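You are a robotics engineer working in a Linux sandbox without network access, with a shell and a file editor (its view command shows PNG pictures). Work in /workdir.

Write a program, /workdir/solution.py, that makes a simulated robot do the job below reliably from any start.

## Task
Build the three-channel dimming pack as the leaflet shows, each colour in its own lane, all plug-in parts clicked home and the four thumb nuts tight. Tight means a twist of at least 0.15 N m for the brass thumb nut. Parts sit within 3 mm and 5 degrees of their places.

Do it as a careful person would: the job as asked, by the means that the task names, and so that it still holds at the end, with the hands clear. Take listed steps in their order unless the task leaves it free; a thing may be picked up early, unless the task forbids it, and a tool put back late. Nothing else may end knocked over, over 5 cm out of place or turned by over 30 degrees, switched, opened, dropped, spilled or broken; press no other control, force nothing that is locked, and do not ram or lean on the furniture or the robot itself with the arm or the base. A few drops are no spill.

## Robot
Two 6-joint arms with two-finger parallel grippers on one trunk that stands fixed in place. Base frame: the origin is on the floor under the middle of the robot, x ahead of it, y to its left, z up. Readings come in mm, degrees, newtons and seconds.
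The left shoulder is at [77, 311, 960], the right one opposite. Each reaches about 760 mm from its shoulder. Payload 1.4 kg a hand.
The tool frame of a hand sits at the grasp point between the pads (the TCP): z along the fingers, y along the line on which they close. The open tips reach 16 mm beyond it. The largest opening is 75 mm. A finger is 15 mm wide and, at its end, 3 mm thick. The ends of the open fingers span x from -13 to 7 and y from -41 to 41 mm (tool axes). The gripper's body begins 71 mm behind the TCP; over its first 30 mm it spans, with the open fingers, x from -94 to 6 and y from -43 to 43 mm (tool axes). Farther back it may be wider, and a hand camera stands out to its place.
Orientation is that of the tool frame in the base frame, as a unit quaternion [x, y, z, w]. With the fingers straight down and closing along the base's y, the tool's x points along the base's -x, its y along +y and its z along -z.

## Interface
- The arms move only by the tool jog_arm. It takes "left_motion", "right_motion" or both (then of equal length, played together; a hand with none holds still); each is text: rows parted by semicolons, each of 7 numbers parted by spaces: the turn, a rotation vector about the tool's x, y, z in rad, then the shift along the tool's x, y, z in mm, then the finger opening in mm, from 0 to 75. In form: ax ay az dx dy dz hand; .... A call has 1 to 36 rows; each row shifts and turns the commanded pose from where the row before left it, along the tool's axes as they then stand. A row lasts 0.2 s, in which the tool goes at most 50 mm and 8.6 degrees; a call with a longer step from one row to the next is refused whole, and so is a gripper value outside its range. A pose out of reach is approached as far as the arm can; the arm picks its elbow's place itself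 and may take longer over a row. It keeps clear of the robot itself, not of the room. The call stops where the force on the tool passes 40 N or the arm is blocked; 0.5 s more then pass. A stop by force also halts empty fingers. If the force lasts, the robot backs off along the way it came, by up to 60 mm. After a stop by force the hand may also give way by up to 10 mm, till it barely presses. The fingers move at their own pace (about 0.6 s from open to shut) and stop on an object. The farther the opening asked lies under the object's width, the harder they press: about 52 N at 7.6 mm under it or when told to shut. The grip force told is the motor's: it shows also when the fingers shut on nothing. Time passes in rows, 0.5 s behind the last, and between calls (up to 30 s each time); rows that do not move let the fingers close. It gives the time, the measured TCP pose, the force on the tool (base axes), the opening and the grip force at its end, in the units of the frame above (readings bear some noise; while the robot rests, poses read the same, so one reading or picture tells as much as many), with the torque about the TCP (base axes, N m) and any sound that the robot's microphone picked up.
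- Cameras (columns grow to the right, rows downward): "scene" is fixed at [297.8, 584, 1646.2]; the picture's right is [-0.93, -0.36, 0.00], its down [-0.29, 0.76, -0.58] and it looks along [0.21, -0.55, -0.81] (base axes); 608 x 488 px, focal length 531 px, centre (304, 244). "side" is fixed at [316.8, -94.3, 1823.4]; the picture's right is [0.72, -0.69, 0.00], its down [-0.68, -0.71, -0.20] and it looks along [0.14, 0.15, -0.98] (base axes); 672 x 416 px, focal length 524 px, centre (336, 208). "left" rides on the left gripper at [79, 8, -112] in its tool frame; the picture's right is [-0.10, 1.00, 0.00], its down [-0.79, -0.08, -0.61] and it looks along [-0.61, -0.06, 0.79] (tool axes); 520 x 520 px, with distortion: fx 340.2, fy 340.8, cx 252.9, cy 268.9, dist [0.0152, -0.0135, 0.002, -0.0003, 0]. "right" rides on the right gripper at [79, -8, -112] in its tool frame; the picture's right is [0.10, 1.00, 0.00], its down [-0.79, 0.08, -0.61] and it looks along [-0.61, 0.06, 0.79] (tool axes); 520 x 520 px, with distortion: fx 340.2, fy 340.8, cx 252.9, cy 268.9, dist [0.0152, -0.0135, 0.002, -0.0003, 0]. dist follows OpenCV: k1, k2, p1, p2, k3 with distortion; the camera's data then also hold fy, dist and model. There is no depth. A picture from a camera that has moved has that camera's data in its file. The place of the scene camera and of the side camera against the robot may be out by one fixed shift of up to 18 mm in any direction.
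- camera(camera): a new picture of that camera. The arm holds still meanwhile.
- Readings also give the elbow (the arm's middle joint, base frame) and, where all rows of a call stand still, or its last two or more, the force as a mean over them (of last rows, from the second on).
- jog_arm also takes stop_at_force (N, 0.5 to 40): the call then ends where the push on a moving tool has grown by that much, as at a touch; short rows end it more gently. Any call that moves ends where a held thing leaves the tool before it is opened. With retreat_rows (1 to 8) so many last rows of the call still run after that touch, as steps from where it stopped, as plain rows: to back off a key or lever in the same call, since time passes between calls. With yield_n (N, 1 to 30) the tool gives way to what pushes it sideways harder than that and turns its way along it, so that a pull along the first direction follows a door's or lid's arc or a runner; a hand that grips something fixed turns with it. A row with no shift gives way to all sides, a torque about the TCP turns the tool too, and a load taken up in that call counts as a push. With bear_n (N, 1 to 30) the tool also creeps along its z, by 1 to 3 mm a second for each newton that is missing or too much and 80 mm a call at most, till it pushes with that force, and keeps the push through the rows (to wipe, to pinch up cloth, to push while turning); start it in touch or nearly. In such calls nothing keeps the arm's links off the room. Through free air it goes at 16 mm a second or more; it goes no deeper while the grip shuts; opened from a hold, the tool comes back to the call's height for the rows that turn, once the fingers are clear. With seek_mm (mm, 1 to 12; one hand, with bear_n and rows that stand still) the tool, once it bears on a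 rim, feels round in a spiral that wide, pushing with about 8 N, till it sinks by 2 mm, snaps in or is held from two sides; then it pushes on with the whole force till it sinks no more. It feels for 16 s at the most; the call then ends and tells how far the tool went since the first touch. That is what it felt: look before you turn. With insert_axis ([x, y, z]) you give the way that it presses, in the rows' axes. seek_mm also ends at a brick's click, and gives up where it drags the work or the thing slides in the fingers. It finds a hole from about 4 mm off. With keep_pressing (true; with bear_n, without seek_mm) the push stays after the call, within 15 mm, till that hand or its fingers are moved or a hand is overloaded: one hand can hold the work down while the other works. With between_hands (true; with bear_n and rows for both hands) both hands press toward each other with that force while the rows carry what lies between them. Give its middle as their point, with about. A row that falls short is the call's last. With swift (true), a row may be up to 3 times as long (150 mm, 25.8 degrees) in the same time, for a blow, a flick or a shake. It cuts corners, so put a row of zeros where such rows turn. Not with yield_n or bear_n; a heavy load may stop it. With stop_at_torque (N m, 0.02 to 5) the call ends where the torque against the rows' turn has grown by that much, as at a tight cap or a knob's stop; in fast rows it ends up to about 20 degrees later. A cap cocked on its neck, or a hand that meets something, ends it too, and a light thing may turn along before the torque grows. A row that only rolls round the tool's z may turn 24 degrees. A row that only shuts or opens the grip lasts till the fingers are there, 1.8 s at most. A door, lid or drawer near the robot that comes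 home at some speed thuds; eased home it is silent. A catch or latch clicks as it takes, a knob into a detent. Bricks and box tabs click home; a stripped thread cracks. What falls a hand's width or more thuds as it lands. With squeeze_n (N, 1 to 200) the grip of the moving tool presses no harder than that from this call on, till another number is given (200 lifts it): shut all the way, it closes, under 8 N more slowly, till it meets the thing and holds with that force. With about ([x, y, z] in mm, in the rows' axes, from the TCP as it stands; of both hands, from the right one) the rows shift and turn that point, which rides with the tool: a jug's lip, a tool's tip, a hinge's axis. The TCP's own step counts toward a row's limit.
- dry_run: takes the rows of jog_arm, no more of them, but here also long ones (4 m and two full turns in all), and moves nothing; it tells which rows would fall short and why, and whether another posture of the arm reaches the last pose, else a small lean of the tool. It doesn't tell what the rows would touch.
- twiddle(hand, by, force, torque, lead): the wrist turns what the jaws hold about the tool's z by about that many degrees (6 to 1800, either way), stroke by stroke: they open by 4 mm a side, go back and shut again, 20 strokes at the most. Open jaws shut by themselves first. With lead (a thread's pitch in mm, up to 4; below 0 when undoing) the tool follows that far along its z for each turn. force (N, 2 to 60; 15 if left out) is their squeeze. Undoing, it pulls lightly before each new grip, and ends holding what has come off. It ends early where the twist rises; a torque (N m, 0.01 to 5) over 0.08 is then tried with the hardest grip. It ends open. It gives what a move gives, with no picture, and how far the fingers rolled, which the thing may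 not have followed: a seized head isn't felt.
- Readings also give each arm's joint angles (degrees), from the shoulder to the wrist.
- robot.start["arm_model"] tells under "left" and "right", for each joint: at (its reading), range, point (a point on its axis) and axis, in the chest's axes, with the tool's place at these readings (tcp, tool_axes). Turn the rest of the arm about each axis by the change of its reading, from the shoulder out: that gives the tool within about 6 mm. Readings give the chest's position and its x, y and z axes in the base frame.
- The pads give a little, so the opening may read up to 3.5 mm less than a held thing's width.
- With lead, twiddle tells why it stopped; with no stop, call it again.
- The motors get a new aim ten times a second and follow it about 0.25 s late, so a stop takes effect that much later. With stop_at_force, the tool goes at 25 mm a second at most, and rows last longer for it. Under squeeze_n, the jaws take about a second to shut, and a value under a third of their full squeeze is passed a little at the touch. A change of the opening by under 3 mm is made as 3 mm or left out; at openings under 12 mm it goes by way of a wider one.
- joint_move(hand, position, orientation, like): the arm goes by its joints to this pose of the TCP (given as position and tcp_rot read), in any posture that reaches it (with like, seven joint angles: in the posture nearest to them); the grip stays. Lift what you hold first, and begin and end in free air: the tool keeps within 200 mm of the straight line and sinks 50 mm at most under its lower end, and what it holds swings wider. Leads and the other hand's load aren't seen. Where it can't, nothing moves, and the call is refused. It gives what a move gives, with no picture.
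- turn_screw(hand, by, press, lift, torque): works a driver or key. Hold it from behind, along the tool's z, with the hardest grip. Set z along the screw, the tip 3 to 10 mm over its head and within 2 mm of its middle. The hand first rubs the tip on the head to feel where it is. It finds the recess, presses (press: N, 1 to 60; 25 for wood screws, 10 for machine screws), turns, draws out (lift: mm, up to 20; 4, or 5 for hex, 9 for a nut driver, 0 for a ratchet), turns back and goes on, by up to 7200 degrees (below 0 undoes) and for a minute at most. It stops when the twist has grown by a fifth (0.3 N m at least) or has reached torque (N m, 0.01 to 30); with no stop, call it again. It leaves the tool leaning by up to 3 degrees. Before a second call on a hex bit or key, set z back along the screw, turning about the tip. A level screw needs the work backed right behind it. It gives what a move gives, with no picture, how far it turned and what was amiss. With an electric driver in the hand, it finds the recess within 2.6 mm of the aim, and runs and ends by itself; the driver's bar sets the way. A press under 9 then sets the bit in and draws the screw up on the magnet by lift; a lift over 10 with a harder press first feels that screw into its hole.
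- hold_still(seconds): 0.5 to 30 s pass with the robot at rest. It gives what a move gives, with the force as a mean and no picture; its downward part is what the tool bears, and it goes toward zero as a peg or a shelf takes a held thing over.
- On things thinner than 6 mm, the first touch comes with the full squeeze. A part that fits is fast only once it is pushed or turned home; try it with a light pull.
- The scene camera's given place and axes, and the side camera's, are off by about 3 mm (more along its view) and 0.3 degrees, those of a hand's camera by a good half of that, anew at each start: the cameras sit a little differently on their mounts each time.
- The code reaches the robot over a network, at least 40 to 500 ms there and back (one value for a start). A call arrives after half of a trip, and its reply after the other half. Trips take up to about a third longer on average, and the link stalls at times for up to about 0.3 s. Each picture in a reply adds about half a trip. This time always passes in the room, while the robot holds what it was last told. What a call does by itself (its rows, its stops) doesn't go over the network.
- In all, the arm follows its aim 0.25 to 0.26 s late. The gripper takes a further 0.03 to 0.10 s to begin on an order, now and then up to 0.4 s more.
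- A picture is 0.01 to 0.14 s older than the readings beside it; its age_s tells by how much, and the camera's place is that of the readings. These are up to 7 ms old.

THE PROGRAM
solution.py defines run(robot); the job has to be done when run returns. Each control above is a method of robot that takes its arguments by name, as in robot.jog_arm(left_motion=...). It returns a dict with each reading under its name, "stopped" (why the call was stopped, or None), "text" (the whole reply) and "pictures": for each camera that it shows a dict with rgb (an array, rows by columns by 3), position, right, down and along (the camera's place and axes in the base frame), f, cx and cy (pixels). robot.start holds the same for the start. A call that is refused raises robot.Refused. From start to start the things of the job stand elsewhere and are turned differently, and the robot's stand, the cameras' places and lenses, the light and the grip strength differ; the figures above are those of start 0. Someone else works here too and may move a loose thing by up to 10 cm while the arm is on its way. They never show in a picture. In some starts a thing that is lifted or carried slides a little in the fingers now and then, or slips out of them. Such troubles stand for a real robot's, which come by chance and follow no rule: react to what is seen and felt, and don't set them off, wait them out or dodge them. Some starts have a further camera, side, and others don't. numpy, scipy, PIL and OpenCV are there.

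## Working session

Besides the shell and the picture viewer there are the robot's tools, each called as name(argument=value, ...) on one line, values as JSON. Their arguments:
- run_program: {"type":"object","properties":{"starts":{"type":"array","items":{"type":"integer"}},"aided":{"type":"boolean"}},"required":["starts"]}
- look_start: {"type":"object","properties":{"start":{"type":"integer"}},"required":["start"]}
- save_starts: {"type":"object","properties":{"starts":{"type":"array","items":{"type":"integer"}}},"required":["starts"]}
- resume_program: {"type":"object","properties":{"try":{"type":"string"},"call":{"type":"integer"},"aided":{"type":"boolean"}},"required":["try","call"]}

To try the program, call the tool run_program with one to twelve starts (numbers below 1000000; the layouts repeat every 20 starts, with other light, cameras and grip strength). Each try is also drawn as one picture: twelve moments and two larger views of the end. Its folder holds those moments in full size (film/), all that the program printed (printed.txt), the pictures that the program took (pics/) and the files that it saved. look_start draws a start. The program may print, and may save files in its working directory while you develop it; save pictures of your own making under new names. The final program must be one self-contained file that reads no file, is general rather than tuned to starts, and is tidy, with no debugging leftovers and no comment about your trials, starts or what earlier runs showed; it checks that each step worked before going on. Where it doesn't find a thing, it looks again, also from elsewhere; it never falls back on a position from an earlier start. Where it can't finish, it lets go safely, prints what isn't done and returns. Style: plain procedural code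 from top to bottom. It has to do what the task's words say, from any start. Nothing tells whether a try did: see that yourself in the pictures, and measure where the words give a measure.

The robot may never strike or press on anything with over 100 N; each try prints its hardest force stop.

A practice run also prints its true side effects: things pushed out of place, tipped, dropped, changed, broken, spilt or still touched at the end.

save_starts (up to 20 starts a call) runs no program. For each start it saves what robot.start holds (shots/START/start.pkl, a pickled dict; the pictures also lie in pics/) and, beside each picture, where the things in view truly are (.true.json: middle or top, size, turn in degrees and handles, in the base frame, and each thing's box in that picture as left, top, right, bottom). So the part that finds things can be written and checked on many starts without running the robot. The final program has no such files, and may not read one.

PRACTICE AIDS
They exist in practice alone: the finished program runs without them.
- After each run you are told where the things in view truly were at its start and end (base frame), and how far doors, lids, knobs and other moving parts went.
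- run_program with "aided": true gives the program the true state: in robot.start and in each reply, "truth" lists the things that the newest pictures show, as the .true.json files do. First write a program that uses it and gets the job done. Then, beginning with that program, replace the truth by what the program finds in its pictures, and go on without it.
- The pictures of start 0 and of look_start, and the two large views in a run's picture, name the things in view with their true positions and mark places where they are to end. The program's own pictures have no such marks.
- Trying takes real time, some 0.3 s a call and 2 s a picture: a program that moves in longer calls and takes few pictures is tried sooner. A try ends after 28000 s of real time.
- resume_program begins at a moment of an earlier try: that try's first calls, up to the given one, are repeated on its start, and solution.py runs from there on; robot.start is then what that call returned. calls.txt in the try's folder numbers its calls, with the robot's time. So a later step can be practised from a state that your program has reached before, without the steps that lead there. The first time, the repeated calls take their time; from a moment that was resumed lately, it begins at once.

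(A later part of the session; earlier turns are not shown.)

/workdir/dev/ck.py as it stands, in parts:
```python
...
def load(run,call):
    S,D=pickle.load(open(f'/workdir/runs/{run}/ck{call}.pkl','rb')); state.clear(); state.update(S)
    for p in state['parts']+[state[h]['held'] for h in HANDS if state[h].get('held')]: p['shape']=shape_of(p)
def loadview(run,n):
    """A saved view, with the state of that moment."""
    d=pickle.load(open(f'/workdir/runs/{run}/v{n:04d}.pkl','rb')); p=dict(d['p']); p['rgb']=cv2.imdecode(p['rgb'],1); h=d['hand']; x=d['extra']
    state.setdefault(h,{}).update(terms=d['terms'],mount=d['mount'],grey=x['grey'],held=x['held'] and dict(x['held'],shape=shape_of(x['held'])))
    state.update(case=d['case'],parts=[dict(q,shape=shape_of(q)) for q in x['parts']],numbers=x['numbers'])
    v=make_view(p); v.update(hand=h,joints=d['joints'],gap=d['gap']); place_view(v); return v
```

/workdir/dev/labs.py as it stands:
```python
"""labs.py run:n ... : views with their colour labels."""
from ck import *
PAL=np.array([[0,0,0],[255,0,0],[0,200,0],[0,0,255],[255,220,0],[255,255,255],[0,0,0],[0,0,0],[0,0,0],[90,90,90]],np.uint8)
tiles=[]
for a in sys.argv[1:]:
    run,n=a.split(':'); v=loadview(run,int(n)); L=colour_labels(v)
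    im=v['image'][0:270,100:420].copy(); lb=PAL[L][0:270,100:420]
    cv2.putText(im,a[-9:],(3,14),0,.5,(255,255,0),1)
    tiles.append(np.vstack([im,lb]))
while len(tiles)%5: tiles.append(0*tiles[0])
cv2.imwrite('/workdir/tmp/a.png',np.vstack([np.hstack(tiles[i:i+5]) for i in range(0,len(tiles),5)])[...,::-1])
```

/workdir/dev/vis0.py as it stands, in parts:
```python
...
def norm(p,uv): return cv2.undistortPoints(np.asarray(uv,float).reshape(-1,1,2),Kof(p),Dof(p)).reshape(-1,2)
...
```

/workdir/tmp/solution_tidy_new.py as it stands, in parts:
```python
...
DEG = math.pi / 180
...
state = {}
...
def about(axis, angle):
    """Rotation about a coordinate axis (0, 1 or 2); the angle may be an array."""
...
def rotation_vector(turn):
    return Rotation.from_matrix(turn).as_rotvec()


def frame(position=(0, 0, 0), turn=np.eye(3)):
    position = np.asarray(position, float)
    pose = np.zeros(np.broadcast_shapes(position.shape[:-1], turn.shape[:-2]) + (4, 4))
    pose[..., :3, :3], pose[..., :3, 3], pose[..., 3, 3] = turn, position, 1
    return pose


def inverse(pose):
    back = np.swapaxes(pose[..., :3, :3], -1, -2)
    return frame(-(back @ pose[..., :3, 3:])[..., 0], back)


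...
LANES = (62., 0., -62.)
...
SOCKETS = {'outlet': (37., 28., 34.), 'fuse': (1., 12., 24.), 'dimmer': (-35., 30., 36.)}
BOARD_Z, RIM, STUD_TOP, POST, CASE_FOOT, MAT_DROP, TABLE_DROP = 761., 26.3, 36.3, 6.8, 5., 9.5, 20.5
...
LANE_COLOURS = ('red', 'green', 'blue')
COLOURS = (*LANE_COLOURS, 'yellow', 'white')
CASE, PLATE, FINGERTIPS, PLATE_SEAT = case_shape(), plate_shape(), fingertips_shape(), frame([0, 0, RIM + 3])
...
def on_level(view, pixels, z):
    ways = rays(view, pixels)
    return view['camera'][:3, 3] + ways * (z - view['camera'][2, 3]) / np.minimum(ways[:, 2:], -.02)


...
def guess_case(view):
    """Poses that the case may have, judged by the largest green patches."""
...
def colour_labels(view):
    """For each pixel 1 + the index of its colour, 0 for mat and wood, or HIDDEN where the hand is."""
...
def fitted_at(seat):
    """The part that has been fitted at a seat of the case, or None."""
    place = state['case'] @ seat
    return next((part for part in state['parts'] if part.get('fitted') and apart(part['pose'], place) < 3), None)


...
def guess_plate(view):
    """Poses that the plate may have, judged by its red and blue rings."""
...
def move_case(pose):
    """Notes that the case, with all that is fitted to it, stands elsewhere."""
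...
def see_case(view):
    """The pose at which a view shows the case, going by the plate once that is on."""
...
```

View /workdir/tmp/a.png

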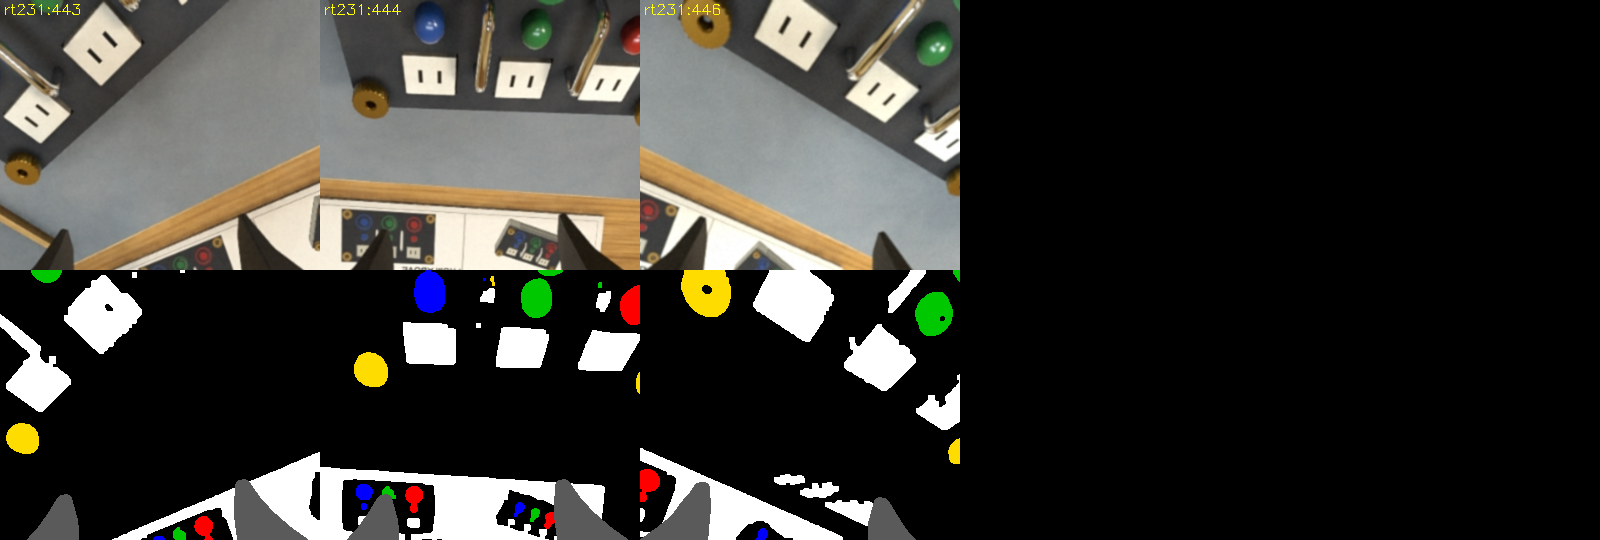

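```bash
cd /workdir/dev && python3 labs.py 050_start231:449 050_start231:451 050_start231:453 050_start231:457 050_start231:460; sed -n '/^def table_views/,/^def locate_case/p' ../src/60_calib.py; sed -n '/^def guess_case/,/^def /p' ../src/*.py | head -40; sed -n '/^def locate_case/,/^def /p' ../src/60_calib.py
```

```text
def table_views():
    """Views of the table from a hand held over it, one by one."""
    for hand, x, y in itertools.product(HANDS, (500, 380, 620), (0, -150, 150)):
        take_turn(hand)
        yield from filter(None, [look_at(hand, [x, y, BOARD_Z], 0., 20 * DEG, 380)])


def locate_case():
def guess_case(view):
    """Poses that the case may have, judged by the largest green patches."""
    red, green, blue = np.moveaxis(view['image'] + 4., -1, 0)
    mask = cv2.morphologyEx(np.uint8((green > 1.2 * red) & (green > 1.1 * blue)), cv2.MORPH_CLOSE, np.ones((7, 7)))
    outlines = sorted(cv2.findContours(mask, cv2.RETR_EXTERNAL, cv2.CHAIN_APPROX_NONE)[0], key=cv2.contourArea)
    guesses = []
    for outline in outlines[:-4:-1]:
        points = on_level(view, outline[:, 0], BOARD_Z + RIM / 2)
        corners = cv2.boxPoints(cv2.minAreaRect(points[:, :2].astype(np.float32)))
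        short, long = sorted((corners[1] - corners[0], corners[2] - corners[1]), key=np.linalg.norm)
        if 150 < np.linalg.norm(long) < 300 and 60 < np.linalg.norm(short) < 190:
            guesses.append(frame([*corners.mean(0), BOARD_Z], about(2, math.atan(-long[0] / (long[1] + 1e-9)))))
    return guesses


def sight_case(view, anywhere=False):
def locate_case():
    """Finds a rough place of the case, with the fixed cameras or else with a hand's."""
    for hand in HANDS:
        anchor(hand)
        park(hand)
    fixed = [name for name in ('scene', 'side') if name in state['robot'].start['pictures'] and not state['setbacks']]
    views = itertools.chain(map(look, fixed), table_views())
    guess = next((guess for view in views for guess in guess_case(view)), None)
    if guess is None:
        raise Trouble('the case was not found')
    state['case'] = state['station'] = guess
    state['numbers'][42:] = [*guess[:2, 3], rotation_vector(guess[:3, :3])[2]]


def calibrate(hand):
```

View /workdir/tmp/a.png

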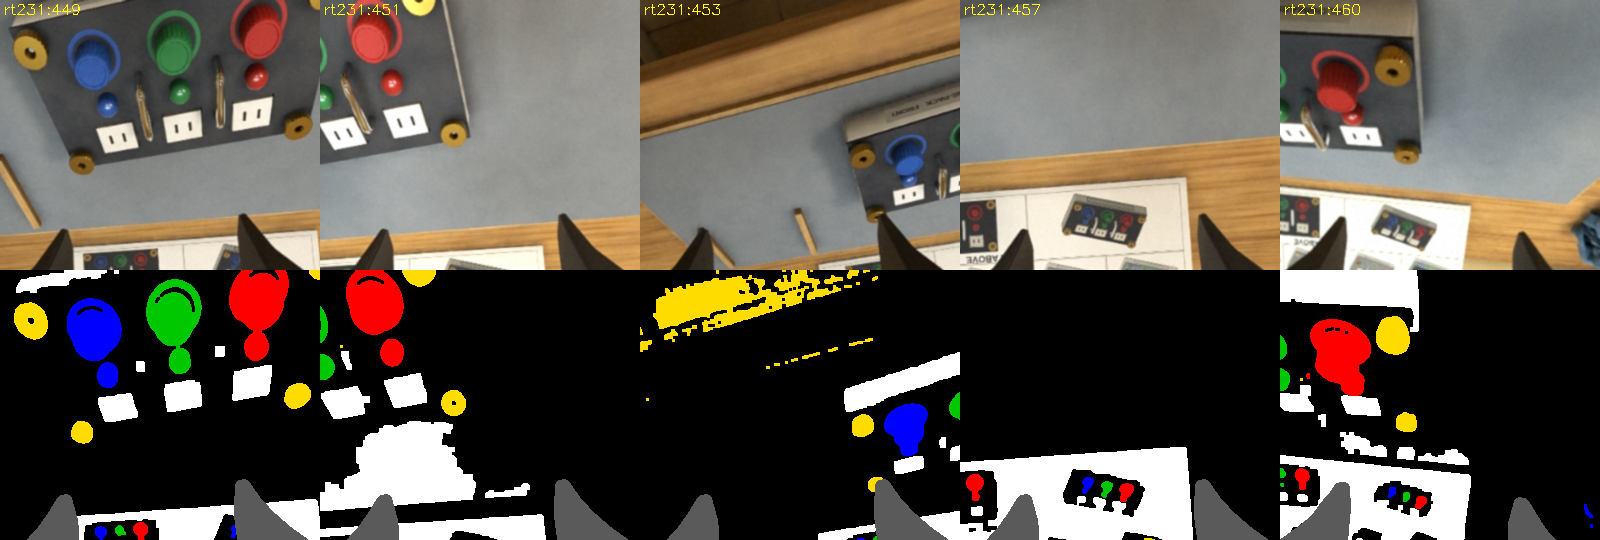

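```bash
cd /workdir && python3 - <<'EOF'
import sys
sys.path.insert(0,'/workdir/dev'); from sub import sub
sub('88', '''def refind_case():''', '''def guess_pack(view):
    """Poses that the case may have under its plate, judged by pairs of large patches in the lanes' colours."""
    patches, guesses = [], []
    for lane, colour in zip(LANES, LANE_COLOURS):
        mask = np.uint8(colour_labels(view) == 1 + COLOURS.index(colour))
        for outline in cv2.findContours(mask, cv2.RETR_EXTERNAL, cv2.CHAIN_APPROX_NONE)[0]:
            points = on_level(view, outline[:, 0], BOARD_Z + RIM + 10)
            if np.ptp(points, axis=0)[:2].min() > 28:
                patches.append((lane, points.mean(0)))
    for (left_lane, left), (lane, right) in itertools.combinations(patches, 2):
        if left_lane > lane and abs(np.linalg.norm(left - right) - (left_lane - lane)) < 12:
            turn = about(2, math.atan2(right[0] - left[0], left[1] - right[1]))
            guesses.append(frame(right, turn) @ frame([-SOCKETS['dimmer'][0], -lane, 0]))
    return guesses


def refind_case():''')
sub('88', '''        if fitted_at(PLATE_SEAT):
            guesses = [guess @ inverse(PLATE_SEAT) for guess in guess_plate(view)]
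        else:
            guesses = guess_case(view)
        for guess in (last, *guesses):
''', '''        for guess in (last, *(guess_pack if fitted_at(PLATE_SEAT) else guess_case)(view)):
''')
EOF
grep -n "^LANES\|^SOCKETS\|^RIM\|^PLATE_SEAT" -A1 src/*.py
cat > dev/t53.py <<'EOF'
from ck import *
for run,ck_,rng in (('050_start231',1824,range(443,490)),('050_start223',1923,range(450,467))):
    load(run,ck_)
    for n in rng:
        v=loadview(run,n); last=state['case']; out=[]
        for g in guess_pack(v):
            move_case(g)
            try: p=see_case(v); out.append('OK %s from %s'%(np.r_[p[:2,3],rotation_vector(p[:3,:3])[2]/DEG].round(0),np.r_[g[:2,3],rotation_vector(g[:3,:3])[2]/DEG].round(0)))
            except Trouble: out.append('no %s'%np.r_[g[:2,3],rotation_vector(g[:3,:3])[2]/DEG].round(0))
            move_case(last)
        print(run,n,out)
EOF
cd dev && python3 t53.py
```

```text
src/45_models.py:3:LANES = (62., 0., -62.)
src/45_models.py-4-STUDS = [(x, y) for x in (53., -53.) for y in (103., -103.)]
src/45_models.py:5:SOCKETS = {'outlet': (37., 28., 34.), 'fuse': (1., 12., 24.), 'dimmer': (-35., 30., 36.)}
src/45_models.py-6-BOARD_Z, RIM, STUD_TOP, POST, CASE_FOOT, MAT_DROP, TABLE_DROP = 761., 26.3, 36.3, 6.8, 5., 9.5, 20.5
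050_start231 443 []
050_start231 444 []
050_start231 445 ['OK [442.  25.   5.] from [443.  29.   5.]', 'OK [442.  25.   5.] from [442.  28.   4.]', 'OK [442.  25.   5.] from [443.  28.   4.]']
050_start231 446 []
050_start231 447 ['OK [443.  24.   5.] from [442.  25.   6.]', 'OK [444.  24.   5.] from [442.  23.   6.]', 'OK [444.  24.   5.] from [443.  23.   6.]']
050_start231 448 ['OK [444.  23.   5.] from [458.  19.  -3.]', 'OK [444.  23.   5.] from [460.  20.  -2.]', 'OK [444.  23.   5.] from [458.  21.   0.]']
050_start231 449 ['OK [444.  24.   5.] from [453.  26.   6.]', 'OK [444.  24.   5.] from [447.  22.   1.]', 'OK [444.  24.   5.] from [453.  19.  -5.]']
050_start231 450 ['OK [447.  24.   5.] from [460.  23.  -0.]']
050_start231 451 ['OK [441.  24.   5.] from [440.  25.   5.]', 'OK [441.  24.   5.] from [440.  31.   6.]', 'OK [441.  24.   5.] from [440.  32.   6.]']
050_start231 452 ['OK [445.  23.   5.] from [454.  24.   5.]', 'OK [445.  23.   5.] from [454.  24.   6.]', 'OK [445.  23.   5.] from [454.  24.   6.]']
050_start231 453 ['OK [446.  21.   5.] from [454.  22.   4.]', 'OK [446.  21.   5.] from [454.  23.   5.]', 'OK [446.  21.   5.] from [454.  23.   5.]']
050_start231 454 ['OK [441.  22.   5.] from [451.  23.   6.]', 'OK [441.  22.   4.] from [445.  19.   0.]', 'OK [441.  22.   5.] from [451.  16.  -6.]']
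050_start231 455 ['no [1561. -338.  -49.]']
050_start231 456 ['no [1414. -206.  179.]']
050_start231 457 []
050_start231 458 ['OK [445.  22.   5.] from [453.  22.   4.]', 'OK [445.  22.   5.] from [448.  19.  -0.]', 'OK [445.  22.   5.] from [453.  16.  -5.]']
050_start231 459 ['OK [443.  23.   5.] from [442.  21.   5.]']
050_start231 460 ['no [1499. -478.  174.]', 'OK [444.  23.   5.] from [454.  22.   6.]', 'OK [444.  23.   5.] from [466.  30.  17.]', 'OK [443.  23.   4.] from [451.  31.   3.]', 'no [452.  32.  28.]', 'OK [443.  23.   4.] from [454.  29.   0.]']
050_start231 461 ['OK [444.  24.   5.] from [451.  24.   4.]', 'OK [444.  24.   5.] from [452.  24.   5.]', 'OK [444.  24.   5.] from [451.  25.   6.]']
050_start231 462 ['OK [443.  24.   5.] from [452.  23.   5.]', 'OK [443.  24.   5.] from [452.  23.   5.]', 'OK [443.  24.   5.] from [452.  23.   5.]']
050_start231 463 ['OK [445.  23.   5.] from [454.  22.   5.]', 'OK [445.  23.   5.] from [454.  22.   5.]', 'OK [445.  23.   5.] from [454.  22.   5.]']
050_start231 464 []
050_start231 465 []
050_start231 466 ['no [1360. -200. -177.]', 'no [1361. -201. -178.]', 'no [1360. -200. -179.]']
050_start231 467 []
050_start231 468 []
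050_start231 469 ['OK [443.  25.   5.] from [444.  29.   5.]', 'OK [443.  25.   5.] from [443.  27.   4.]', 'OK [443.  25.   5.] from [444.  26.   3.]']
050_start231 470 []
050_start231 471 ['OK [443.  24.   5.] from [443.  24.   6.]', 'OK [443.  23.   5.] from [442.  22.   6.]', 'OK [443.  23.   5.] from [443.  22.   6.]']
050_start231 472 ['no [1829. -484.  -62.]', 'OK [444.  23.   5.] from [457.  19.  -3.]', 'no [460.  20.  -1.]', 'OK [444.  23.   5.] from [457.  21.   1.]']
050_start231 473 ['OK [445.  25.   5.] from [453.  26.   6.]', 'OK [445.  24.   5.] from [447.  23.   1.]', 'OK [445.  24.   5.] from [453.  19.  -4.]']
050_start231 474 ['OK [447.  24.   5.] from [462.  21.  -2.]']
050_start231 475 ['OK [442.  24.   5.] from [441.  25.   6.]', 'OK [442.  24.   5.] from [441.  32.   6.]', 'OK [442.  24.   5.] from [440.  32.   7.]']
050_start231 476 ['OK [445.  22.   5.] from [453.  24.   5.]', 'OK [445.  22.   5.] from [454.  23.   6.]', 'OK [445.  22.   5.] from [453.  24.   6.]']
050_start231 477 ['OK [447.  21.   5.] from [454.  22.   4.]', 'OK [447.  22.   5.] from [455.  23.   5.]', 'OK [446.  21.   5.] from [454.  23.   5.]']
050_start231 478 ['OK [442.  23.   5.] from [452.  24.   6.]', 'OK [442.  23.   5.] from [446.  20.   1.]', 'OK [442.  23.   5.] from [452.  17.  -5.]']
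050_start231 479 ['no [1561. -343.  -56.]']
050_start231 480 []
050_start231 481 []
050_start231 482 ['OK [446.  22.   5.] from [453.  23.   5.]', 'OK [444.  22.   5.] from [448.  20.   0.]', 'no [453.  17.  -4.]']
050_start231 483 ['OK [443.  24.   5.] from [442.  22.   5.]']
050_start231 484 ['no [1533. -493. -180.]', 'OK [444.  25.   5.] from [456.  23.   6.]', 'OK [444.  25.   5.] from [468.  31.  17.]', 'OK [444.  24.   4.] from [453.  31.   3.]', 'no [454.  32.  29.]', 'OK [444.  25.   5.] from [456.  29.   1.]']
050_start231 485 ['OK [443.  24.   5.] from [451.  24.   4.]', 'OK [443.  24.   5.] from [451.  24.   5.]', 'OK [443.  24.   5.] from [451.  25.   5.]']
050_start231 486 ['OK [443.  24.   5.] from [452.  24.   4.]', 'OK [443.  24.   5.] from [452.  24.   5.]', 'OK [443.  24.   5.] from [452.  24.   5.]']
050_start231 487 ['OK [445.  24.   5.] from [455.  23.   6.]', 'OK [445.  24.   5.] from [455.  23.   5.]', 'OK [445.  24.   5.] from [455.  23.   5.]']
050_start231 488 []
050_start231 489 []
050_start223 450 []
050_start223 451 ['OK [469. -90.  -2.] from [470. -95.  -0.]', 'OK [469. -90.  -2.] from [469. -92.  -1.]', 'OK [470. -90.  -2.] from [470. -93.  -2.]']
050_start223 452 ['no [1522. -593.  -69.]', 'OK [472. -91.  -3.] from [478. -96.  -9.]', 'OK [471. -90.  -2.] from [478. -96. -10.]', 'OK [471. -90.  -2.] from [478. -96. -10.]']
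050_start223 453 ['no [1331. -677.  180.]', 'no [1327. -672. -177.]', 'no [1311. -447. -165.]', 'no [1330. -673. -174.]', 'OK [471. -89.  -2.] from [470. -85.  -4.]']
050_start223 454 ['OK [470. -90.  -2.] from [475. -93.  -4.]', 'OK [470. -90.  -2.] from [476. -91.  -2.]', 'OK [470. -90.  -2.] from [475. -90.  -1.]']
050_start223 455 ['no [1040. -556.  180.]', 'OK [469. -89.  -2.] from [468. -87.  -4.]', 'OK [469. -89.  -2.] from [469. -86.  -3.]', 'no [1040. -564.  179.]', 'OK [469. -88.  -2.] from [468. -85.  -2.]']
050_start223 456 ['OK [471. -90.  -2.] from [480. -89.  -2.]', 'OK [471. -90.  -2.] from [475. -93.  -6.]', 'OK [471. -90.  -2.] from [479. -96. -11.]']
050_start223 457 ['no [1795. -492.  -44.]', 'OK [472. -91.  -2.] from [480. -91.  -2.]', 'OK [472. -91.  -2.] from [481. -91.  -2.]', 'OK [472. -91.  -2.] from [480. -91.  -2.]']
050_start223 458 []
050_start223 459 ['OK [472. -93.  -2.] from [481. -93.  -2.]', 'OK [472. -93.  -3.] from [481. -93.  -1.]', 'OK [472. -93.  -2.] from [481. -93.  -1.]']
050_start223 460 ['OK [472. -94.  -2.] from [480. -94.  -3.]', 'OK [472. -94.  -2.] from [481. -95.  -2.]', 'OK [472. -94.  -2.] from [480. -94.  -1.]']
050_start223 461 ['OK [468. -91.  -3.] from [478. -90.  -1.]']
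050_start223 462 []
050_start223 463 ['no [1821. -330.    1.]', 'no [503. -87.  -4.]', 'OK [471. -89.  -2.] from [502. -92.  -5.]', 'no [502. -92.  -5.]']
050_start223 464 []
050_start223 465 ['OK [470. -90.  -2.] from [479. -91.  -2.]', 'OK [470. -90.  -2.] from [474. -94.  -7.]', 'OK [470. -90.  -2.] from [479. -97. -11.]']
050_start223 466 ['OK [469. -90.  -2.] from [467. -90.  -3.]', 'OK [469. -90.  -2.] from [467. -90.  -2.]', 'OK [469. -90.  -2.] from [467. -90.  -2.]']
```

```bash
cd /workdir && for s in 222 225 228 229 230 221 240; do echo "=== $s"; grep -h "TROUBLE\|INJECT\|PUSH\|SEAT\|stopped in\|HAULED" runs/050_start$s/log.txt | cut -c1-175 | grep -v "SEAT" ; done
```

```text
=== 222
[385 c276 v88] HAULED [-2.37 -2.54  0.    0.    0.   -1.07]
[385 c276 v88] INJECT outlet lost
[435 c311 v97] TROUBLE injected loss
[452 c327 v101]   PUSH white outlet [37.  62.  21.4] tilt 0 score 1.00 right t4 y-77
[465 c337 v104]   PUSHED True [-3.43 -1.36  3.62 -0.34  0.99  0.42]
[560 c408 v120]   !! jog_arm stopped in row 7 (right hand): the force on the tool passed its limit at 43 N (the readings are from after the stop); the commanded pose is now th
[562 c409 v120]   !! jog_arm stopped in row 7 (right hand): the force on the tool passed its limit at 45 N (the readings are from after the stop); the commanded pose is now th
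[568 c413 v121] TROUBLE the outlet did not go home
[585 c430 v125]   PUSH white outlet [37.   0.  18.7] tilt 0 score 1.00 right t4 y-77
[602 c445 v128]   PUSHED True [-1.44  0.37  2.74  0.22 -0.11  0.38]
[807 c596 v167] INJECT fuse pushfail
[904 c666 v184] TROUBLE the fuse did not go home
[922 c682 v188]   PUSH yellow fuse [ 1.   0.  15.6] tilt 0 score 1.00 right t4 y-77
[938 c697 v191]   PUSHED False [ 0.74  0.41  5.43 -0.   -0.12  0.3 ]
[940 c699 v191] TROUBLE the fuse did not go home
[1222 c906 v238]   !! jog_arm stopped in row 9 (right hand): the force on the tool passed its limit at 40 N (the readings are from after the stop); the commanded pose is now t
[1224 c907 v238]   !! jog_arm stopped in row 9 (right hand): the force on the tool passed its limit at 42 N (the readings are from after the stop); the commanded pose is now t
[1230 c911 v239] TROUBLE the dimmer did not go home
[1449 c1074 v295] INJECT dimmer short
[1479 c1096 v299] TROUBLE the fingers missed the dimmer
[1653 c1226 v341] TROUBLE the dimmer did not go home
[1670 c1242 v345]   PUSH blue dimmer [-35.  -62.   15.3] tilt 0 score 1.00 right t4 y-77
[1685 c1254 v348]   PUSHED True [-1.26 -0.48  2.44  0.06  0.53  0.39]
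[2378 c1629 v422] TROUBLE the left arm fell short of its goal
[2611 c1759 v449] INJECT lens lost
[2668 c1801 v461] TROUBLE injected loss
[2683 c1817 v465]   PUSH red lens [ 1.  62.  37.4] tilt 0 score 1.00 right t4 y131
[2699 c1832 v468]   PUSHED True [-2.9  -0.45  1.66 -0.31  1.05 -0.26]
[2856 c1947 v499] INJECT knob lost
[2901 c1982 v508] TROUBLE injected loss
[2917 c1998 v512]   PUSH green knob [-35.    0.   41.6] tilt 0 score 1.00 right t4 y-79
[2934 c2012 v515]   PUSHED True [-1.25  0.41  4.24  0.22  0.59  0.47]
[3018 c2074 v528] INJECT slide
[3030 c2085 v529] HAULED [-87.5   -2.53   0.     0.     0.    -2.03]
[3030 c2085 v529] TROUBLE the case did not follow
[3066 c2120 v533] HAULED [2.12 1.12 0.   0.   0.   0.02]
=== 225
[178 c114 v48] TROUBLE the dimmer is no longer there
[287 c191 v72] HAULED [ 1.03  1.43  0.    0.    0.   -0.38]
[287 c191 v72] INJECT outlet lost
[339 c227 v81] TROUBLE injected loss
[360 c244 v85]   PUSH white outlet [37.  62.  20.6] tilt 0 score 1.00 right t4 y135
[377 c259 v88]   PUSHED True [-1.05 -1.06  3.07 -0.28  0.57 -0.03]
[754 c516 v154] INJECT fuse lost
[908 c618 v179] TROUBLE injected loss
[926 c634 v183]   PUSH yellow fuse [ 1. -0. 16.] tilt 0 score 1.00 right t4 y135
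[937 c645 v185]   !! jog_arm stopped in row 5 (right hand): the force on the tool passed its limit at 40 N (the readings are from after the stop); the commanded pose is now th
stopped in row 5 (right hand): the force on the tool passed its limit at 40 N (the readings are from after the stop); the commanded pose is now the measured one
[938 c646 v186]   PUSHED True [-0.84 -1.6   3.12 -0.46  0.3   0.29]
[1169 c791 v222]   !! jog_arm stopped in row 8 (left hand): the arm was blocked (hand on something outside); the commanded pose is now the measured one []
[1171 c792 v222]   !! jog_arm stopped in row 7 (left hand): the force on the tool passed its limit at 45 N (the readings are from after the stop); the commanded pose is now th
[1177 c796 v223] TROUBLE the dimmer did not go home
[1199 c814 v227]   PUSH red dimmer [-35.   62.   12.6] tilt 0 score 1.00 right t4 y-60
[1216 c828 v230]   PUSHED True [-1.05 -0.97  1.21  0.05  0.39  0.24]
[1277 c870 v240] INJECT dimmer pushfail
[1423 c969 v263] TROUBLE the dimmer did not go home
[1440 c985 v267]   PUSH blue dimmer [-35.  -62.   15.7] tilt 0 score 1.00 right t4 y-75
[1452 c995 v270]   PUSHED False [-0.58 -0.1   5.92  0.16  0.39  0.33]
[1455 c997 v270] TROUBLE the dimmer did not go home
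[2347 c1461 v366] INJECT lens short
[2569 c1608 v407] INJECT knob lost
[2627 c1644 v417] TROUBLE injected loss
[2645 c1660 v421]   PUSH green knob [-35.   -0.   42.4] tilt 0 score 1.00 right t4 y-61
[2659 c1671 v424]   PUSHED True [-0.81 -0.85  3.45  0.    0.08 -0.18]
[2736 c1733 v437] HAULED [-2.38  1.36  0.    0.    0.    0.69]
=== 228
[211 c151 v52] HAULED [-0.44  0.54  0.    0.    0.   -0.21]
[211 c151 v52] INJECT outlet short
[278 c199 v65] TROUBLE the outlet did not go home
[298 c216 v69]   PUSH white outlet [37.  62.  21.4] tilt 0 score 1.00 right t4 y137
[314 c231 v72]   PUSHED True [-2.14 -0.46  3.03 -0.43  1.05 -0.07]
[635 c467 v128] INJECT fuse lost
[728 c535 v147] TROUBLE injected loss
[744 c551 v151]   PUSH yellow fuse [ 1.  0. 17.] tilt 0 score 1.00 right t4 y-73
[761 c565 v154]   PUSHED True [-0.15 -0.62  1.98 -0.3   0.45  0.15]
[996 c738 v200] INJECT dimmer lost
[1025 c758 v204] TROUBLE the fingers missed the dimmer
[1146 c849 v233] TROUBLE the fingers missed the dimmer
[1313 c974 v273] TROUBLE injected loss
[1331 c990 v277]   PUSH blue dimmer [-35.  -62.   16.8] tilt 0 score 1.00 right t4 y-73
[1345 c1002 v280]   PUSHED True [-1.14 -0.72  1.93  0.06  0.07  0.24]
[2189 c1442 v374] INJECT lens pushfail
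[2243 c1481 v385] TROUBLE the lens did not go home
[2259 c1497 v389]   PUSH red lens [ 1.  62.  38.4] tilt 0 score 1.00 right t4 y137
[2270 c1509 v392]   PUSHED False [ 0.12 -0.76  5.58 -0.03  0.11 -0.43]
[2272 c1511 v392] TROUBLE the lens did not go home
[2481 c1667 v434] INJECT knob short
[2533 c1706 v446] TROUBLE the knob did not go home
[2550 c1722 v450]   PUSH green knob [-35.    0.   42.2] tilt 0 score 1.00 right t4 y-58
[2563 c1733 v453]   PUSHED True [-0.43  0.16  3.64 -0.04  0.31 -0.52]
[2640 c1789 v466] INJECT slide
[2653 c1800 v467] HAULED [-68.18  -0.12   0.     0.     0.     1.69]
[2653 c1800 v467] TROUBLE the case did not follow
[2691 c1836 v471] HAULED [ 6.39 -0.48  0.    0.    0.   -0.06]
=== 229
[225 c155 v52] HAULED [ 1.1  -1.47  0.    0.    0.   -0.58]
[282 c192 v62] INJECT outlet lost
[336 c227 v71] TROUBLE injected loss
[353 c243 v75]   PUSH white outlet [37.   0.  20.6] tilt 0 score 1.00 right t4 y134
[371 c256 v78]   PUSHED True [-2.4   1.    1.74  0.74  0.57  0.15]
[790 c550 v148] INJECT fuse lost
[903 c620 v167] TROUBLE injected loss
[921 c636 v171]   PUSH yellow fuse [  1.  -62.   14.8] tilt 0 score 1.00 right t4 y-75
[942 c648 v173]   !! jog_arm stopped in row 8 (right hand): the force on the tool passed its limit at 40 N (the readings are from after the stop); the commanded pose is now th
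stopped in row 8 (right hand): the force on the tool passed its limit at 40 N (the readings are from after the stop); the commanded pose is now the measured one
[944 c649 v174]   PUSHED True [-5.07  2.01  1.55  1.17  1.35 -0.58]
[947 c652 v174] INJECT dimmer pushfail
[1050 c722 v193] TROUBLE the dimmer did not go home
[1067 c738 v197]   PUSH red dimmer [-35.   62.   17.9] tilt 0 score 1.00 right t4 y150
[1081 c753 v200]   PUSHED False [-0.02 -0.07  6.44  0.01  0.12 -0.14]
[1084 c755 v200] TROUBLE the dimmer did not go home
[2381 c1515 v368] INJECT lens short
[2434 c1552 v379] TROUBLE the lens did not go home
[2450 c1568 v383]   PUSH green lens [ 1.   0.  38.3] tilt 0 score 1.00 right t4 y135
[2465 c1582 v386]   PUSHED True [-1.91 -0.54  1.8   0.11  1.02 -0.31]
[2625 c1691 v416] INJECT knob lost
[2670 c1725 v425] TROUBLE injected loss
[2687 c1741 v429]   PUSH blue knob [-35.  -62.   42.3] tilt 0 score 1.00 right t4 y-60
[2702 c1753 v432]   PUSHED True [ 0.09 -0.27  3.48 -0.02 -0.27  0.16]
[2736 c1782 v435] HAULED [-4.59  0.33  0.    0.    0.    0.83]
=== 230
[302 c202 v61] HAULED [-3.99 -2.93  0.    0.    0.   -1.35]
[468 c317 v91] INJECT outlet lost
[561 c385 v107] TROUBLE injected loss
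[579 c401 v111]   PUSH white outlet [ 37.  -62.   20.4] tilt 0 score 1.00 right t4 y-77
[604 c416 v113]   !! jog_arm stopped in row 8 (right hand): the force on the tool passed its limit at 40 N (the readings are from after the stop); the commanded pose is now th
[606 c417 v113]   !! jog_arm stopped in row 7 (right hand): the force on the tool passed its limit at 43 N (the readings are from after the stop); the commanded pose is now th
stopped in row 7 (right hand): the force on the tool passed its limit at 43 N (the readings are from after the stop); the commanded pose is now the measured one
[608 c418 v114]   PUSHED True [-5.54  3.39  2.35  2.36  2.11 -0.3 ]
[612 c421 v114] INJECT fuse pushfail
[772 c528 v143] TROUBLE the fuse did not go home
[790 c544 v147]   PUSH yellow fuse [ 1.  62.  15.5] tilt 0 score 1.00 right t4 y133
[796 c551 v150]   PUSHED False [-0.4   0.2   5.59 -0.19  0.14  0.08]
[799 c553 v150] TROUBLE the fuse did not go home
[1276 c888 v229] INJECT dimmer short
[1479 c1027 v273] TROUBLE the dimmer did not go home
[1496 c1043 v277]   PUSH green dimmer [-35.   0.  15.] tilt 0 score 1.00 right t4 y-76
[1511 c1054 v280]   PUSHED True [-1.6  -0.18  2.26  0.07  0.7  -0.04]
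[2563 c1605 v406] INJECT lens lost
[2614 c1640 v416] TROUBLE injected loss
[2632 c1656 v420]   PUSH blue lens [  1.  -62.   37.9] tilt 0 score 1.00 right t4 y-76
[2650 c1670 v423]   PUSHED True [-1.38 -0.55  1.98 -0.11  0.73  0.32]
[2652 c1672 v423] INJECT knob lost
[2708 c1708 v434] TROUBLE injected loss
[2726 c1724 v438]   PUSH red knob [-35.   62.   42.6] tilt 0 score 1.00 right t4 y-61
[2743 c1738 v441]   PUSHED True [-3.   -1.79  3.71 -0.44  0.87  0.19]
[2864 c1832 v463] INJECT slide
[2878 c1843 v464] HAULED [-83.68   1.74   0.     0.     0.    -0.86]
[2878 c1843 v464] TROUBLE the case did not follow
[2916 c1878 v468] HAULED [ 7.57  0.56  0.    0.    0.   -0.1 ]
=== 221
[353 c238 v82] HAULED [ 1.41 -1.14  0.    0.    0.    0.3 ]
[454 c309 v102] INJECT outlet lost
[498 c340 v111] TROUBLE injected loss
[520 c357 v115]   PUSH white outlet [ 37.  -62.   21.4] tilt 0 score 1.00 right t4 y135
[539 c373 v118]   PUSHED True [-1.81 -1.91  2.22 -0.76  0.94 -0.29]
[542 c375 v118] INJECT fuse lost
[594 c409 v127] TROUBLE injected loss
[612 c425 v131]   PUSH yellow fuse [ 1.  62.  15.5] tilt 0 score 1.00 left t4 y-136
[634 c441 v134]   PUSHED True [-0.68  1.47  1.45  0.49  0.39  0.09]
[976 c680 v193] INJECT dimmer pushfail
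[1065 c745 v211] TROUBLE the dimmer did not go home
[1083 c761 v215]   PUSH green dimmer [-35.    0.   15.5] tilt 0 score 1.00 left t4 y59
[1097 c775 v218]   PUSHED False [ 0.48 -0.46  4.82 -0.22 -0.31 -0.54]
[1100 c777 v218] TROUBLE the dimmer did not go home
[1189 c839 v232] TROUBLE the dimmer has slipped
[2491 c1578 v407] INJECT lens short
[2554 c1619 v419] TROUBLE the lens did not go home
[2579 c1637 v423]   PUSH blue lens [  1.  -62.   38.6] tilt 0 score 1.00 right t4 y134
[2598 c1654 v426]   PUSHED True [-3.76 -1.34  1.6  -0.32  1.26  0.14]
[2600 c1656 v426] INJECT knob lost
[2660 c1692 v436] TROUBLE injected loss
[2683 c1709 v440]   PUSH red knob [-35.   62.   43.4] tilt 0 score 1.00 left t4 y-136
[2698 c1721 v443]   PUSHED True [-0.04  0.29  3.78  0.35  0.41 -0.18]
[2856 c1830 v467] HAULED [-1.18  1.25  0.    0.    0.    1.06]
=== 240
[281 c162 v52] HAULED [4.07 5.8  0.   0.   0.   1.63]
[281 c162 v52] INJECT outlet short
[379 c219 v69] TROUBLE the outlet did not go home
[401 c235 v73]   PUSH white outlet [37.  62.  22.1] tilt 0 score 1.00 left t4 y76
[421 c248 v76]   PUSHED True [-0.86 -0.12  2.15  0.    0.05  0.07]
[821 c481 v131] INJECT fuse lost
[985 c574 v156] TROUBLE injected loss
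[1008 c590 v160]   PUSH yellow fuse [ 1.   0.  16.8] tilt 0 score 1.00 left t4 y-134
[1033 c606 v163]   PUSHED True [-0.97  0.94  0.98  0.68  0.72 -0.21]
[1282 c744 v204] INJECT dimmer lost
[1445 c834 v225] TROUBLE injected loss
[1476 c852 v229]   PUSH blue dimmer [-35.  -62.   15.9] tilt 0 score 1.00 right t4 y136
[1497 c865 v232]   PUSHED True [-1.89 -0.01  1.97  0.06  0.81 -0.27]
[2614 c1360 v327] INJECT lens pushfail
[2693 c1401 v340] TROUBLE the lens did not go home
[2722 c1418 v344]   PUSH red lens [ 1.  62.  37.8] tilt 0 score 1.00 left t4 y76
[2735 c1428 v347]   PUSHED False [ 0.54  0.32  5.26  0.22  0.08 -0.18]
[2739 c1430 v347] TROUBLE the lens did not go home
[3002 c1572 v386] INJECT knob short
[3074 c1612 v397] TROUBLE the knob did not go home
[3103 c1629 v401]   PUSH green knob [-35.   -0.   44.2] tilt 0 score 1.00 left t4 y60
[3122 c1642 v404]   PUSHED True [-1.25  0.19  3.39  0.1   0.52 -0.35]
[3224 c1700 v418] INJECT slide
[3230 c1704 v418]   !! jog_arm stopped in row 2 (left hand): the arm was blocked; the commanded pose is now the measured one []
[3242 c1712 v419] HAULED [-103.33    9.34    0.      0.      0.      0.77]
[3242 c1712 v419] TROUBLE the case did not follow
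[3276 c1736 v422]   !! jog_arm stopped in row 3 (left hand): the arm was blocked; the commanded pose is now the measured one []
[3278 c1737 v422]   !! jog_arm stopped in row 9 (left hand): the arm was blocked; the commanded pose is now the measured one []
[3281 c1738 v422]   !! jog_arm stopped in row 9 (left hand): the arm was blocked; the commanded pose is now the measured one []
[3288 c1741 v422]   !! jog_arm stopped in row 3 (left hand): the arm was blocked; the commanded pose is now the measured one []
[3301 c1749 v423] HAULED [-75.25   9.97   0.     0.     0.     0.31]
[3301 c1749 v423] TROUBLE the case did not follow
[3340 c1777 v426]   !! jog_arm stopped in row 3 (left hand): the arm was blocked; the commanded pose is now the measured one []
[3358 c1787 v427] HAULED [1.51 2.79 0.   0.   0.   1.61]
```

```bash
cd /workdir && awk '/INJECT slide/{f=1} f' runs/050_start240/log.txt | grep -v anchor | cut -c1-150; echo; grep -n "c16[12][0-9] " runs/050_start222/log.txt | grep -v anchor | cut -c1-200 | head -40
```

```text
[3224 c1700 v418] INJECT slide
[3227 c1701 v418]     drag 13 of 35 F 3.3 L 9.0 [-2.43  3.29  4.17  0.21 -0.39  0.34]
[3229 c1702 v418]     drag 19 of 35 F 4.5 L 9.0 [-10.03   3.75   3.42   1.08   1.24  -0.27]
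[3230 c1703 v418]     drag 28 of 35 F 5.5 L 9.0 [-7.39  2.92  3.95  1.03  0.8  -0.11]
[3230 c1704 v418]   !! jog_arm stopped in row 2 (left hand): the arm was blocked; the commanded pose is now the measured one []
[3232 c1704 v418]     drag 36 of 35 F 4.5 L 9.0 [-2.35  5.03  1.64  1.04  0.1   0.41]
[3242 c1712 v419]     case match 0.86 n 342 [-0.46 -1.88  0.82 -0.09  0.2  -0.47]
[3242 c1712 v419] HAULED [-103.33    9.34    0.      0.      0.      0.77]
[3242 c1712 v419] TROUBLE the case did not follow
[3242 c1712 v419] CK 1712 trouble
[3252 c1720 v420]     case match 0.92 n 319 [0.43 0.16 0.88 0.07 0.08 0.06]
[3257 c1724 v421]     case match 0.93 n 320 [ 0.23  0.16  1.11  0.03  0.14 -0.01]
[3263 c1728 v422]     case match 0.94 n 199 [-0.57  0.34  1.37 -0.02  0.03  0.3 ]
[3266 c1730 v422]     creep [ 0.58 -0.13  0.96 -0.03 -0.05  0.01]
[3271 c1733 v422]     creep [-0.65  0.48 -0.02 -0.13  0.07 -0.07]
[3273 c1734 v422]     shut 68.4
[3276 c1735 v422]     drag 10 of 103 F 3.7 L 9.0 [-5.5   2.86  2.7   0.39  0.74  0.37]
[3276 c1736 v422]   !! jog_arm stopped in row 3 (left hand): the arm was blocked; the commanded pose is now the measured one []
[3278 c1736 v422]     drag 15 of 103 F 2.7 L 9.0 [-11.4    2.58   0.36   1.27   2.19  -0.53]
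[3278 c1737 v422]   !! jog_arm stopped in row 9 (left hand): the arm was blocked; the commanded pose is now the measured one []
[3281 c1737 v422]     drag 20 of 103 F 1.7 L 9.0 [-10.7    3.98   0.68   1.43   1.94  -0.19]
[3281 c1738 v422]   !! jog_arm stopped in row 9 (left hand): the arm was blocked; the commanded pose is now the measured one []
[3284 c1738 v422]     drag 21 of 103 F 0.7 L 9.0 [-14.05   4.92   0.43   1.65   2.2   -0.05]
[3287 c1739 v422]     drag 24 of 103 F 2.3 L 9.0 [-12.8    4.96   2.69   1.58   1.95   0.18]
[3288 c1740 v422]     drag 27 of 103 F 3.8 L 9.0 [-12.18   5.51   2.94   1.63   2.09   0.1 ]
[3288 c1741 v422]   !! jog_arm stopped in row 3 (left hand): the arm was blocked; the commanded pose is now the measured one []
[3291 c1741 v422]     drag 29 of 103 F 2.8 L 9.0 [-14.02   5.21   0.59   1.93   2.21   0.06]
[3301 c1749 v423]     case match 0.80 n 311 [ 0.74 -2.91  0.52  0.07  0.09 -0.41]
[3301 c1749 v423] HAULED [-75.25   9.97   0.     0.     0.     0.31]
[3301 c1749 v423] TROUBLE the case did not follow
[3301 c1749 v423] CK 1749 trouble
[3312 c1757 v424]     case match 0.87 n 333 [ 1.13  0.38  0.89 -0.    0.22  0.16]
[3316 c1761 v425]     case match 0.82 n 363 [-0.15 -0.35  0.66 -0.02  0.33 -0.13]
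[3322 c1765 v426]     case match 0.94 n 180 [-0.3   0.46  1.28  0.01  0.03  0.27]
[3326 c1768 v426]     creep [ 0.08  0.5  -0.75 -0.22 -0.17 -0.13]
[3331 c1771 v426]     creep [ 0.07  0.17  0.52  0.02 -0.34  0.22]
[3333 c1772 v426]     shut 68.4
[3336 c1773 v426]     drag 9 of 75 F 3.8 L 9.0 [-6.73  1.6   2.86  0.59  1.29  0.15]
[3337 c1774 v426]     drag 17 of 75 F 4.8 L 9.0 [-8.28  1.01  3.45  0.75  1.39 -0.25]
[3339 c1775 v426]     drag 26 of 75 F 5.6 L 9.0 [-6.59  0.32  2.24  0.83  0.93 -0.08]
[3340 c1776 v426]     drag 42 of 75 F 5.7 L 9.0 [-0.15  1.55  3.36  0.29 -0.34  0.47]
[3340 c1777 v426]   !! jog_arm stopped in row 3 (left hand): the arm was blocked; the commanded pose is now the measured one []
[3342 c1777 v426]     drag 56 of 75 F 4.7 L 9.0 [-1.75  0.61 -1.06  0.85  0.02  0.36]
[3346 c1778 v426]     drag 72 of 75 F 4.6 L 9.0 [ 1.15  5.83  2.05  0.96 -0.51  1.79]
[3347 c1779 v426]     drag 79 of 75 F 4.7 L 9.0 [ 0.24  5.67  2.27  0.82 -0.35  1.88]
[3358 c1787 v427]     case match 0.84 n 376 [-3.07 -3.14  1.32 -0.2  -0.05 -0.26]
[3358 c1787 v427] HAULED [1.51 2.79 0.   0.   0.   1.61]
[3358 c1787 v427] CK 1787 DONE put_case_back  rss 264 cpu 100
[3358 c1787 v427] ALL DONE
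[3368 c1792 v427] CK 1792 DONE withdraw  rss 264 cpu 100

858:[2355 c1612 v422]     twist [-0.18, -0.13, 0.35] J6 46.3
859:[2356 c1613 v422]     twist [-0.33, -0.05, 0.31] J6 43.0
860:[2358 c1614 v422]     twist [-0.39, -0.18, 0.24] J6 39.0
861:[2359 c1615 v422]     twist [-0.41, 0.03, 0.13] J6 34.8
862:[2361 c1616 v422]     end [-4.17  1.2   1.06] [0.02, -0.12, 0.12] 23.2
863:[2365 c1619 v422]     twist [0.02, 0.01, 0.35] J6 47.0
864:[2366 c1620 v422]     twist [-0.03, 0.02, 0.21] J6 43.6
865:[2368 c1621 v422]     twist [-0.44, -0.06, 0.2] J6 39.7
866:[2369 c1622 v422]     twist [-0.38, 0.02, 0.15] J6 35.4
867:[2370 c1623 v422]     twist [-0.17, 0.0, 0.24] J6 32.1
868:[2371 c1624 v422]     twist [-0.19, -0.04, 0.3] J6 29.0
869:[2372 c1625 v422]     twist [-0.27, 0.07, 0.23] J6 25.0
870:[2374 c1626 v422]     twist [-0.3, -0.18, 0.54] J6 23.0
871:[2378 c1629 v422] TROUBLE the left arm fell short of its goal
872:[2378 c1629 v422] CK 1629 trouble
```

```bash
cd /workdir && cat src/30_motion.py; sed -n '/^def plate_grasp/,/^def /p' src/84_plate.py
```

```text
# ---------------------------------------------------------------------------------------------------- moving

def reading(hand, name):
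    return state['reply'][f'{hand}_{name}']


def read_pose(hand):
    return frame(reading(hand, 'position'), Rotation.from_quat(reading(hand, 'tcp_rot')).as_matrix())


def read_joints(hand):
    """The joints as read, but for the first: it bears no weight, so its link trails the motor by the backlash."""
    return np.r_[state[hand]['swing'], arm_joints(hand, read_pose(hand))[1:]]


def take_reply(reply):
    state['reply'] = reply
    state['sounds'] += reply['text'].partition('heard:')[2]
    for hand in HANDS:
        motor = arm_joints(hand, read_pose(hand))[0]
        state[hand]['swing'] = np.clip(state[hand].get('swing', motor), motor - BACKLASH, motor + BACKLASH)


def tool_pose(hand):
    return true_pose(hand, read_joints(hand))


def play(hand, aims, gaps=None, **options):
    """Commands one joint aim a row. Tells whether the rows ran through."""
    arm = state[hand]
    gaps = [arm['gap']] * len(aims) if gaps is None else gaps
    poses = arm_pose(hand, np.vstack([arm['aim'], np.clip(aims, JOINT_LOW, JOINT_HIGH)]))
    steps = inverse(poses[:-1]) @ poses[1:]
    rows = [' '.join(f'{value:.5f}' for value in (*rotation_vector(step[:3, :3]), *step[:3, 3], gap))
            for step, gap in zip(steps, gaps)]
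    for first in range(0, len(rows), 36):
        take_reply(state['robot'].jog_arm(**{hand + '_motion': '; '.join(rows[first:first + 36])}, **options))
        if state['reply']['stopped']:
            arm.update(aim=np.clip(read_joints(hand), JOINT_LOW, JOINT_HIGH), gap=gaps[first], anchored=False)
            return False
        arm['anchored'] &= 'out of reach' not in state['reply']['text']
    arm.update(aim=arm_joints(hand, poses[-1]), gap=gaps[-1])
    return True


def paced(hand, corners, pace=1.):
    """Rows through joint aims, eased in and out, at a share of the top speed."""
    corners = np.clip(corners, JOINT_LOW, JOINT_HIGH)
    fine = np.vstack([np.linspace(a, b, 12, endpoint=False) for a, b in zip(corners, corners[1:])] + [corners[-1]])
    poses = arm_pose(hand, fine)
    steps = step_between(poses[:-1], poses[1:])
    effort = np.maximum(np.linalg.norm(steps[:, :3], axis=1) / 46, np.linalg.norm(steps[:, 3:], axis=1) / (8 * DEG))
    clock = np.r_[0, np.cumsum(effort / pace + 1e-9)]
    speeds = np.ones(math.ceil(clock[-1] + 1))
    speeds[[0, -1]] = .5
    marks = np.cumsum(speeds) / speeds.sum() * clock[-1]
    return np.column_stack([np.interp(marks, clock, column) for column in fine.T])


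def straight(hand, start, end):
    """Joint readings along a straight line of the tool."""
    step = step_between(start, end)
    count = math.ceil(max(np.linalg.norm(step[:3]) / 12, np.linalg.norm(step[3:]) / (4 * DEG), 1))
    return readings_for(hand, nudged(start, np.linspace(0, 1, count + 1)[1:, None] * step))


def follow(hand, corners, pace=1., gap=None, learn=.4):
    """Takes the arm through joint readings, aiming past them by its friction and by the droop that it has learned."""
    arm = state[hand]
    corners = np.vstack([read_joints(hand), corners])
    drag, aims = arm['aim'] - corners[0] - arm['droop'], [arm['aim']]
    for before, after in zip(corners, corners[1:]):
        share = np.minimum(np.abs(after - before) / (.15 * DEG), 1)
        drag = (1 - share) * np.clip(drag, -FRICTION, FRICTION) + share * FRICTION * np.sign(after - before)
        aims.append(after + arm['droop'] + drag)
    rows = paced(hand, aims, pace)
    if not play(hand, rows, None if gap is None else [gap] * len(rows)):
        raise Trouble(f'the {hand} arm was stopped: {state["reply"]["stopped"]}')
    miss = corners[-1] - read_joints(hand)
    if np.abs(miss).max() > 8 * DEG:
        arm.update(aim=np.clip(read_joints(hand), JOINT_LOW, JOINT_HIGH), anchored=False)
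        raise Trouble(f'the {hand} arm fell short of its goal')
    arm['droop'] = np.clip(arm['droop'] + learn * np.clip(miss, -DEG, DEG), -2 * DEG, 2 * DEG)


def anchor(hand):
    """Makes the commanded pose known, in free air."""
    #D log('    anchor',hand,state[hand]['droop']/DEG)
    joints = np.clip(read_joints(hand), JOINT_LOW + DEG, JOINT_HIGH - DEG)
    pose = arm_pose(hand, joints)
    side = 1 if hand == 'left' else -1
    like = np.insert(joints / DEG * [-side, 1, 1, 1, side, side] + [0, 0, 90, 90, 90, 0], 2, 0)
    take_reply(state['robot'].joint_move(hand=hand, position=pose[:3, 3].tolist(), like=like.tolist(),
                                         orientation=Rotation.from_matrix(pose[:3, :3]).as_quat().tolist()))
    state[hand].update(aim=joints, droop=np.zeros(6), anchored=True)


def set_gap(hand, gap, **options):
    """Moves the fingers and gives the opening that they reach."""
    play(hand, [state[hand]['aim']], [float(np.clip(gap, 0, 75))], **options)
    return reading(hand, 'finger_gap')


def plate_grasp(plate, goal, riders=()):
    """The best grasp across both handles that takes the plate, and the parts that ride along, to a goal."""
    tilts = np.arange(-20, 46, 3) * DEG
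    grasps = frame([4, 0, HANDLE_BAR - 2], tool_turn(0., tilts)) @ frame(-PINCH)
    now, then = height_map(obstacles(), 1), height_map(obstacles([plate, *riders]) + [(PLATE['solids'], goal)], 1)
    scores = {hand: ease(hand, plate['pose'] @ grasps, 75., now) + ease(hand, goal @ grasps, 75., then)
              for hand in HANDS}
    hand = max(HANDS, key=lambda hand: scores[hand].max())
    if scores[hand].max() < NO / 2:
        raise Trouble('the plate is out of reach')
    return dict(hand=hand, turned=np.eye(4), grasp=grasps[scores[hand].argmax()], width=HANDLE_SPAN)


def stir(hand, point, off, radius):
```

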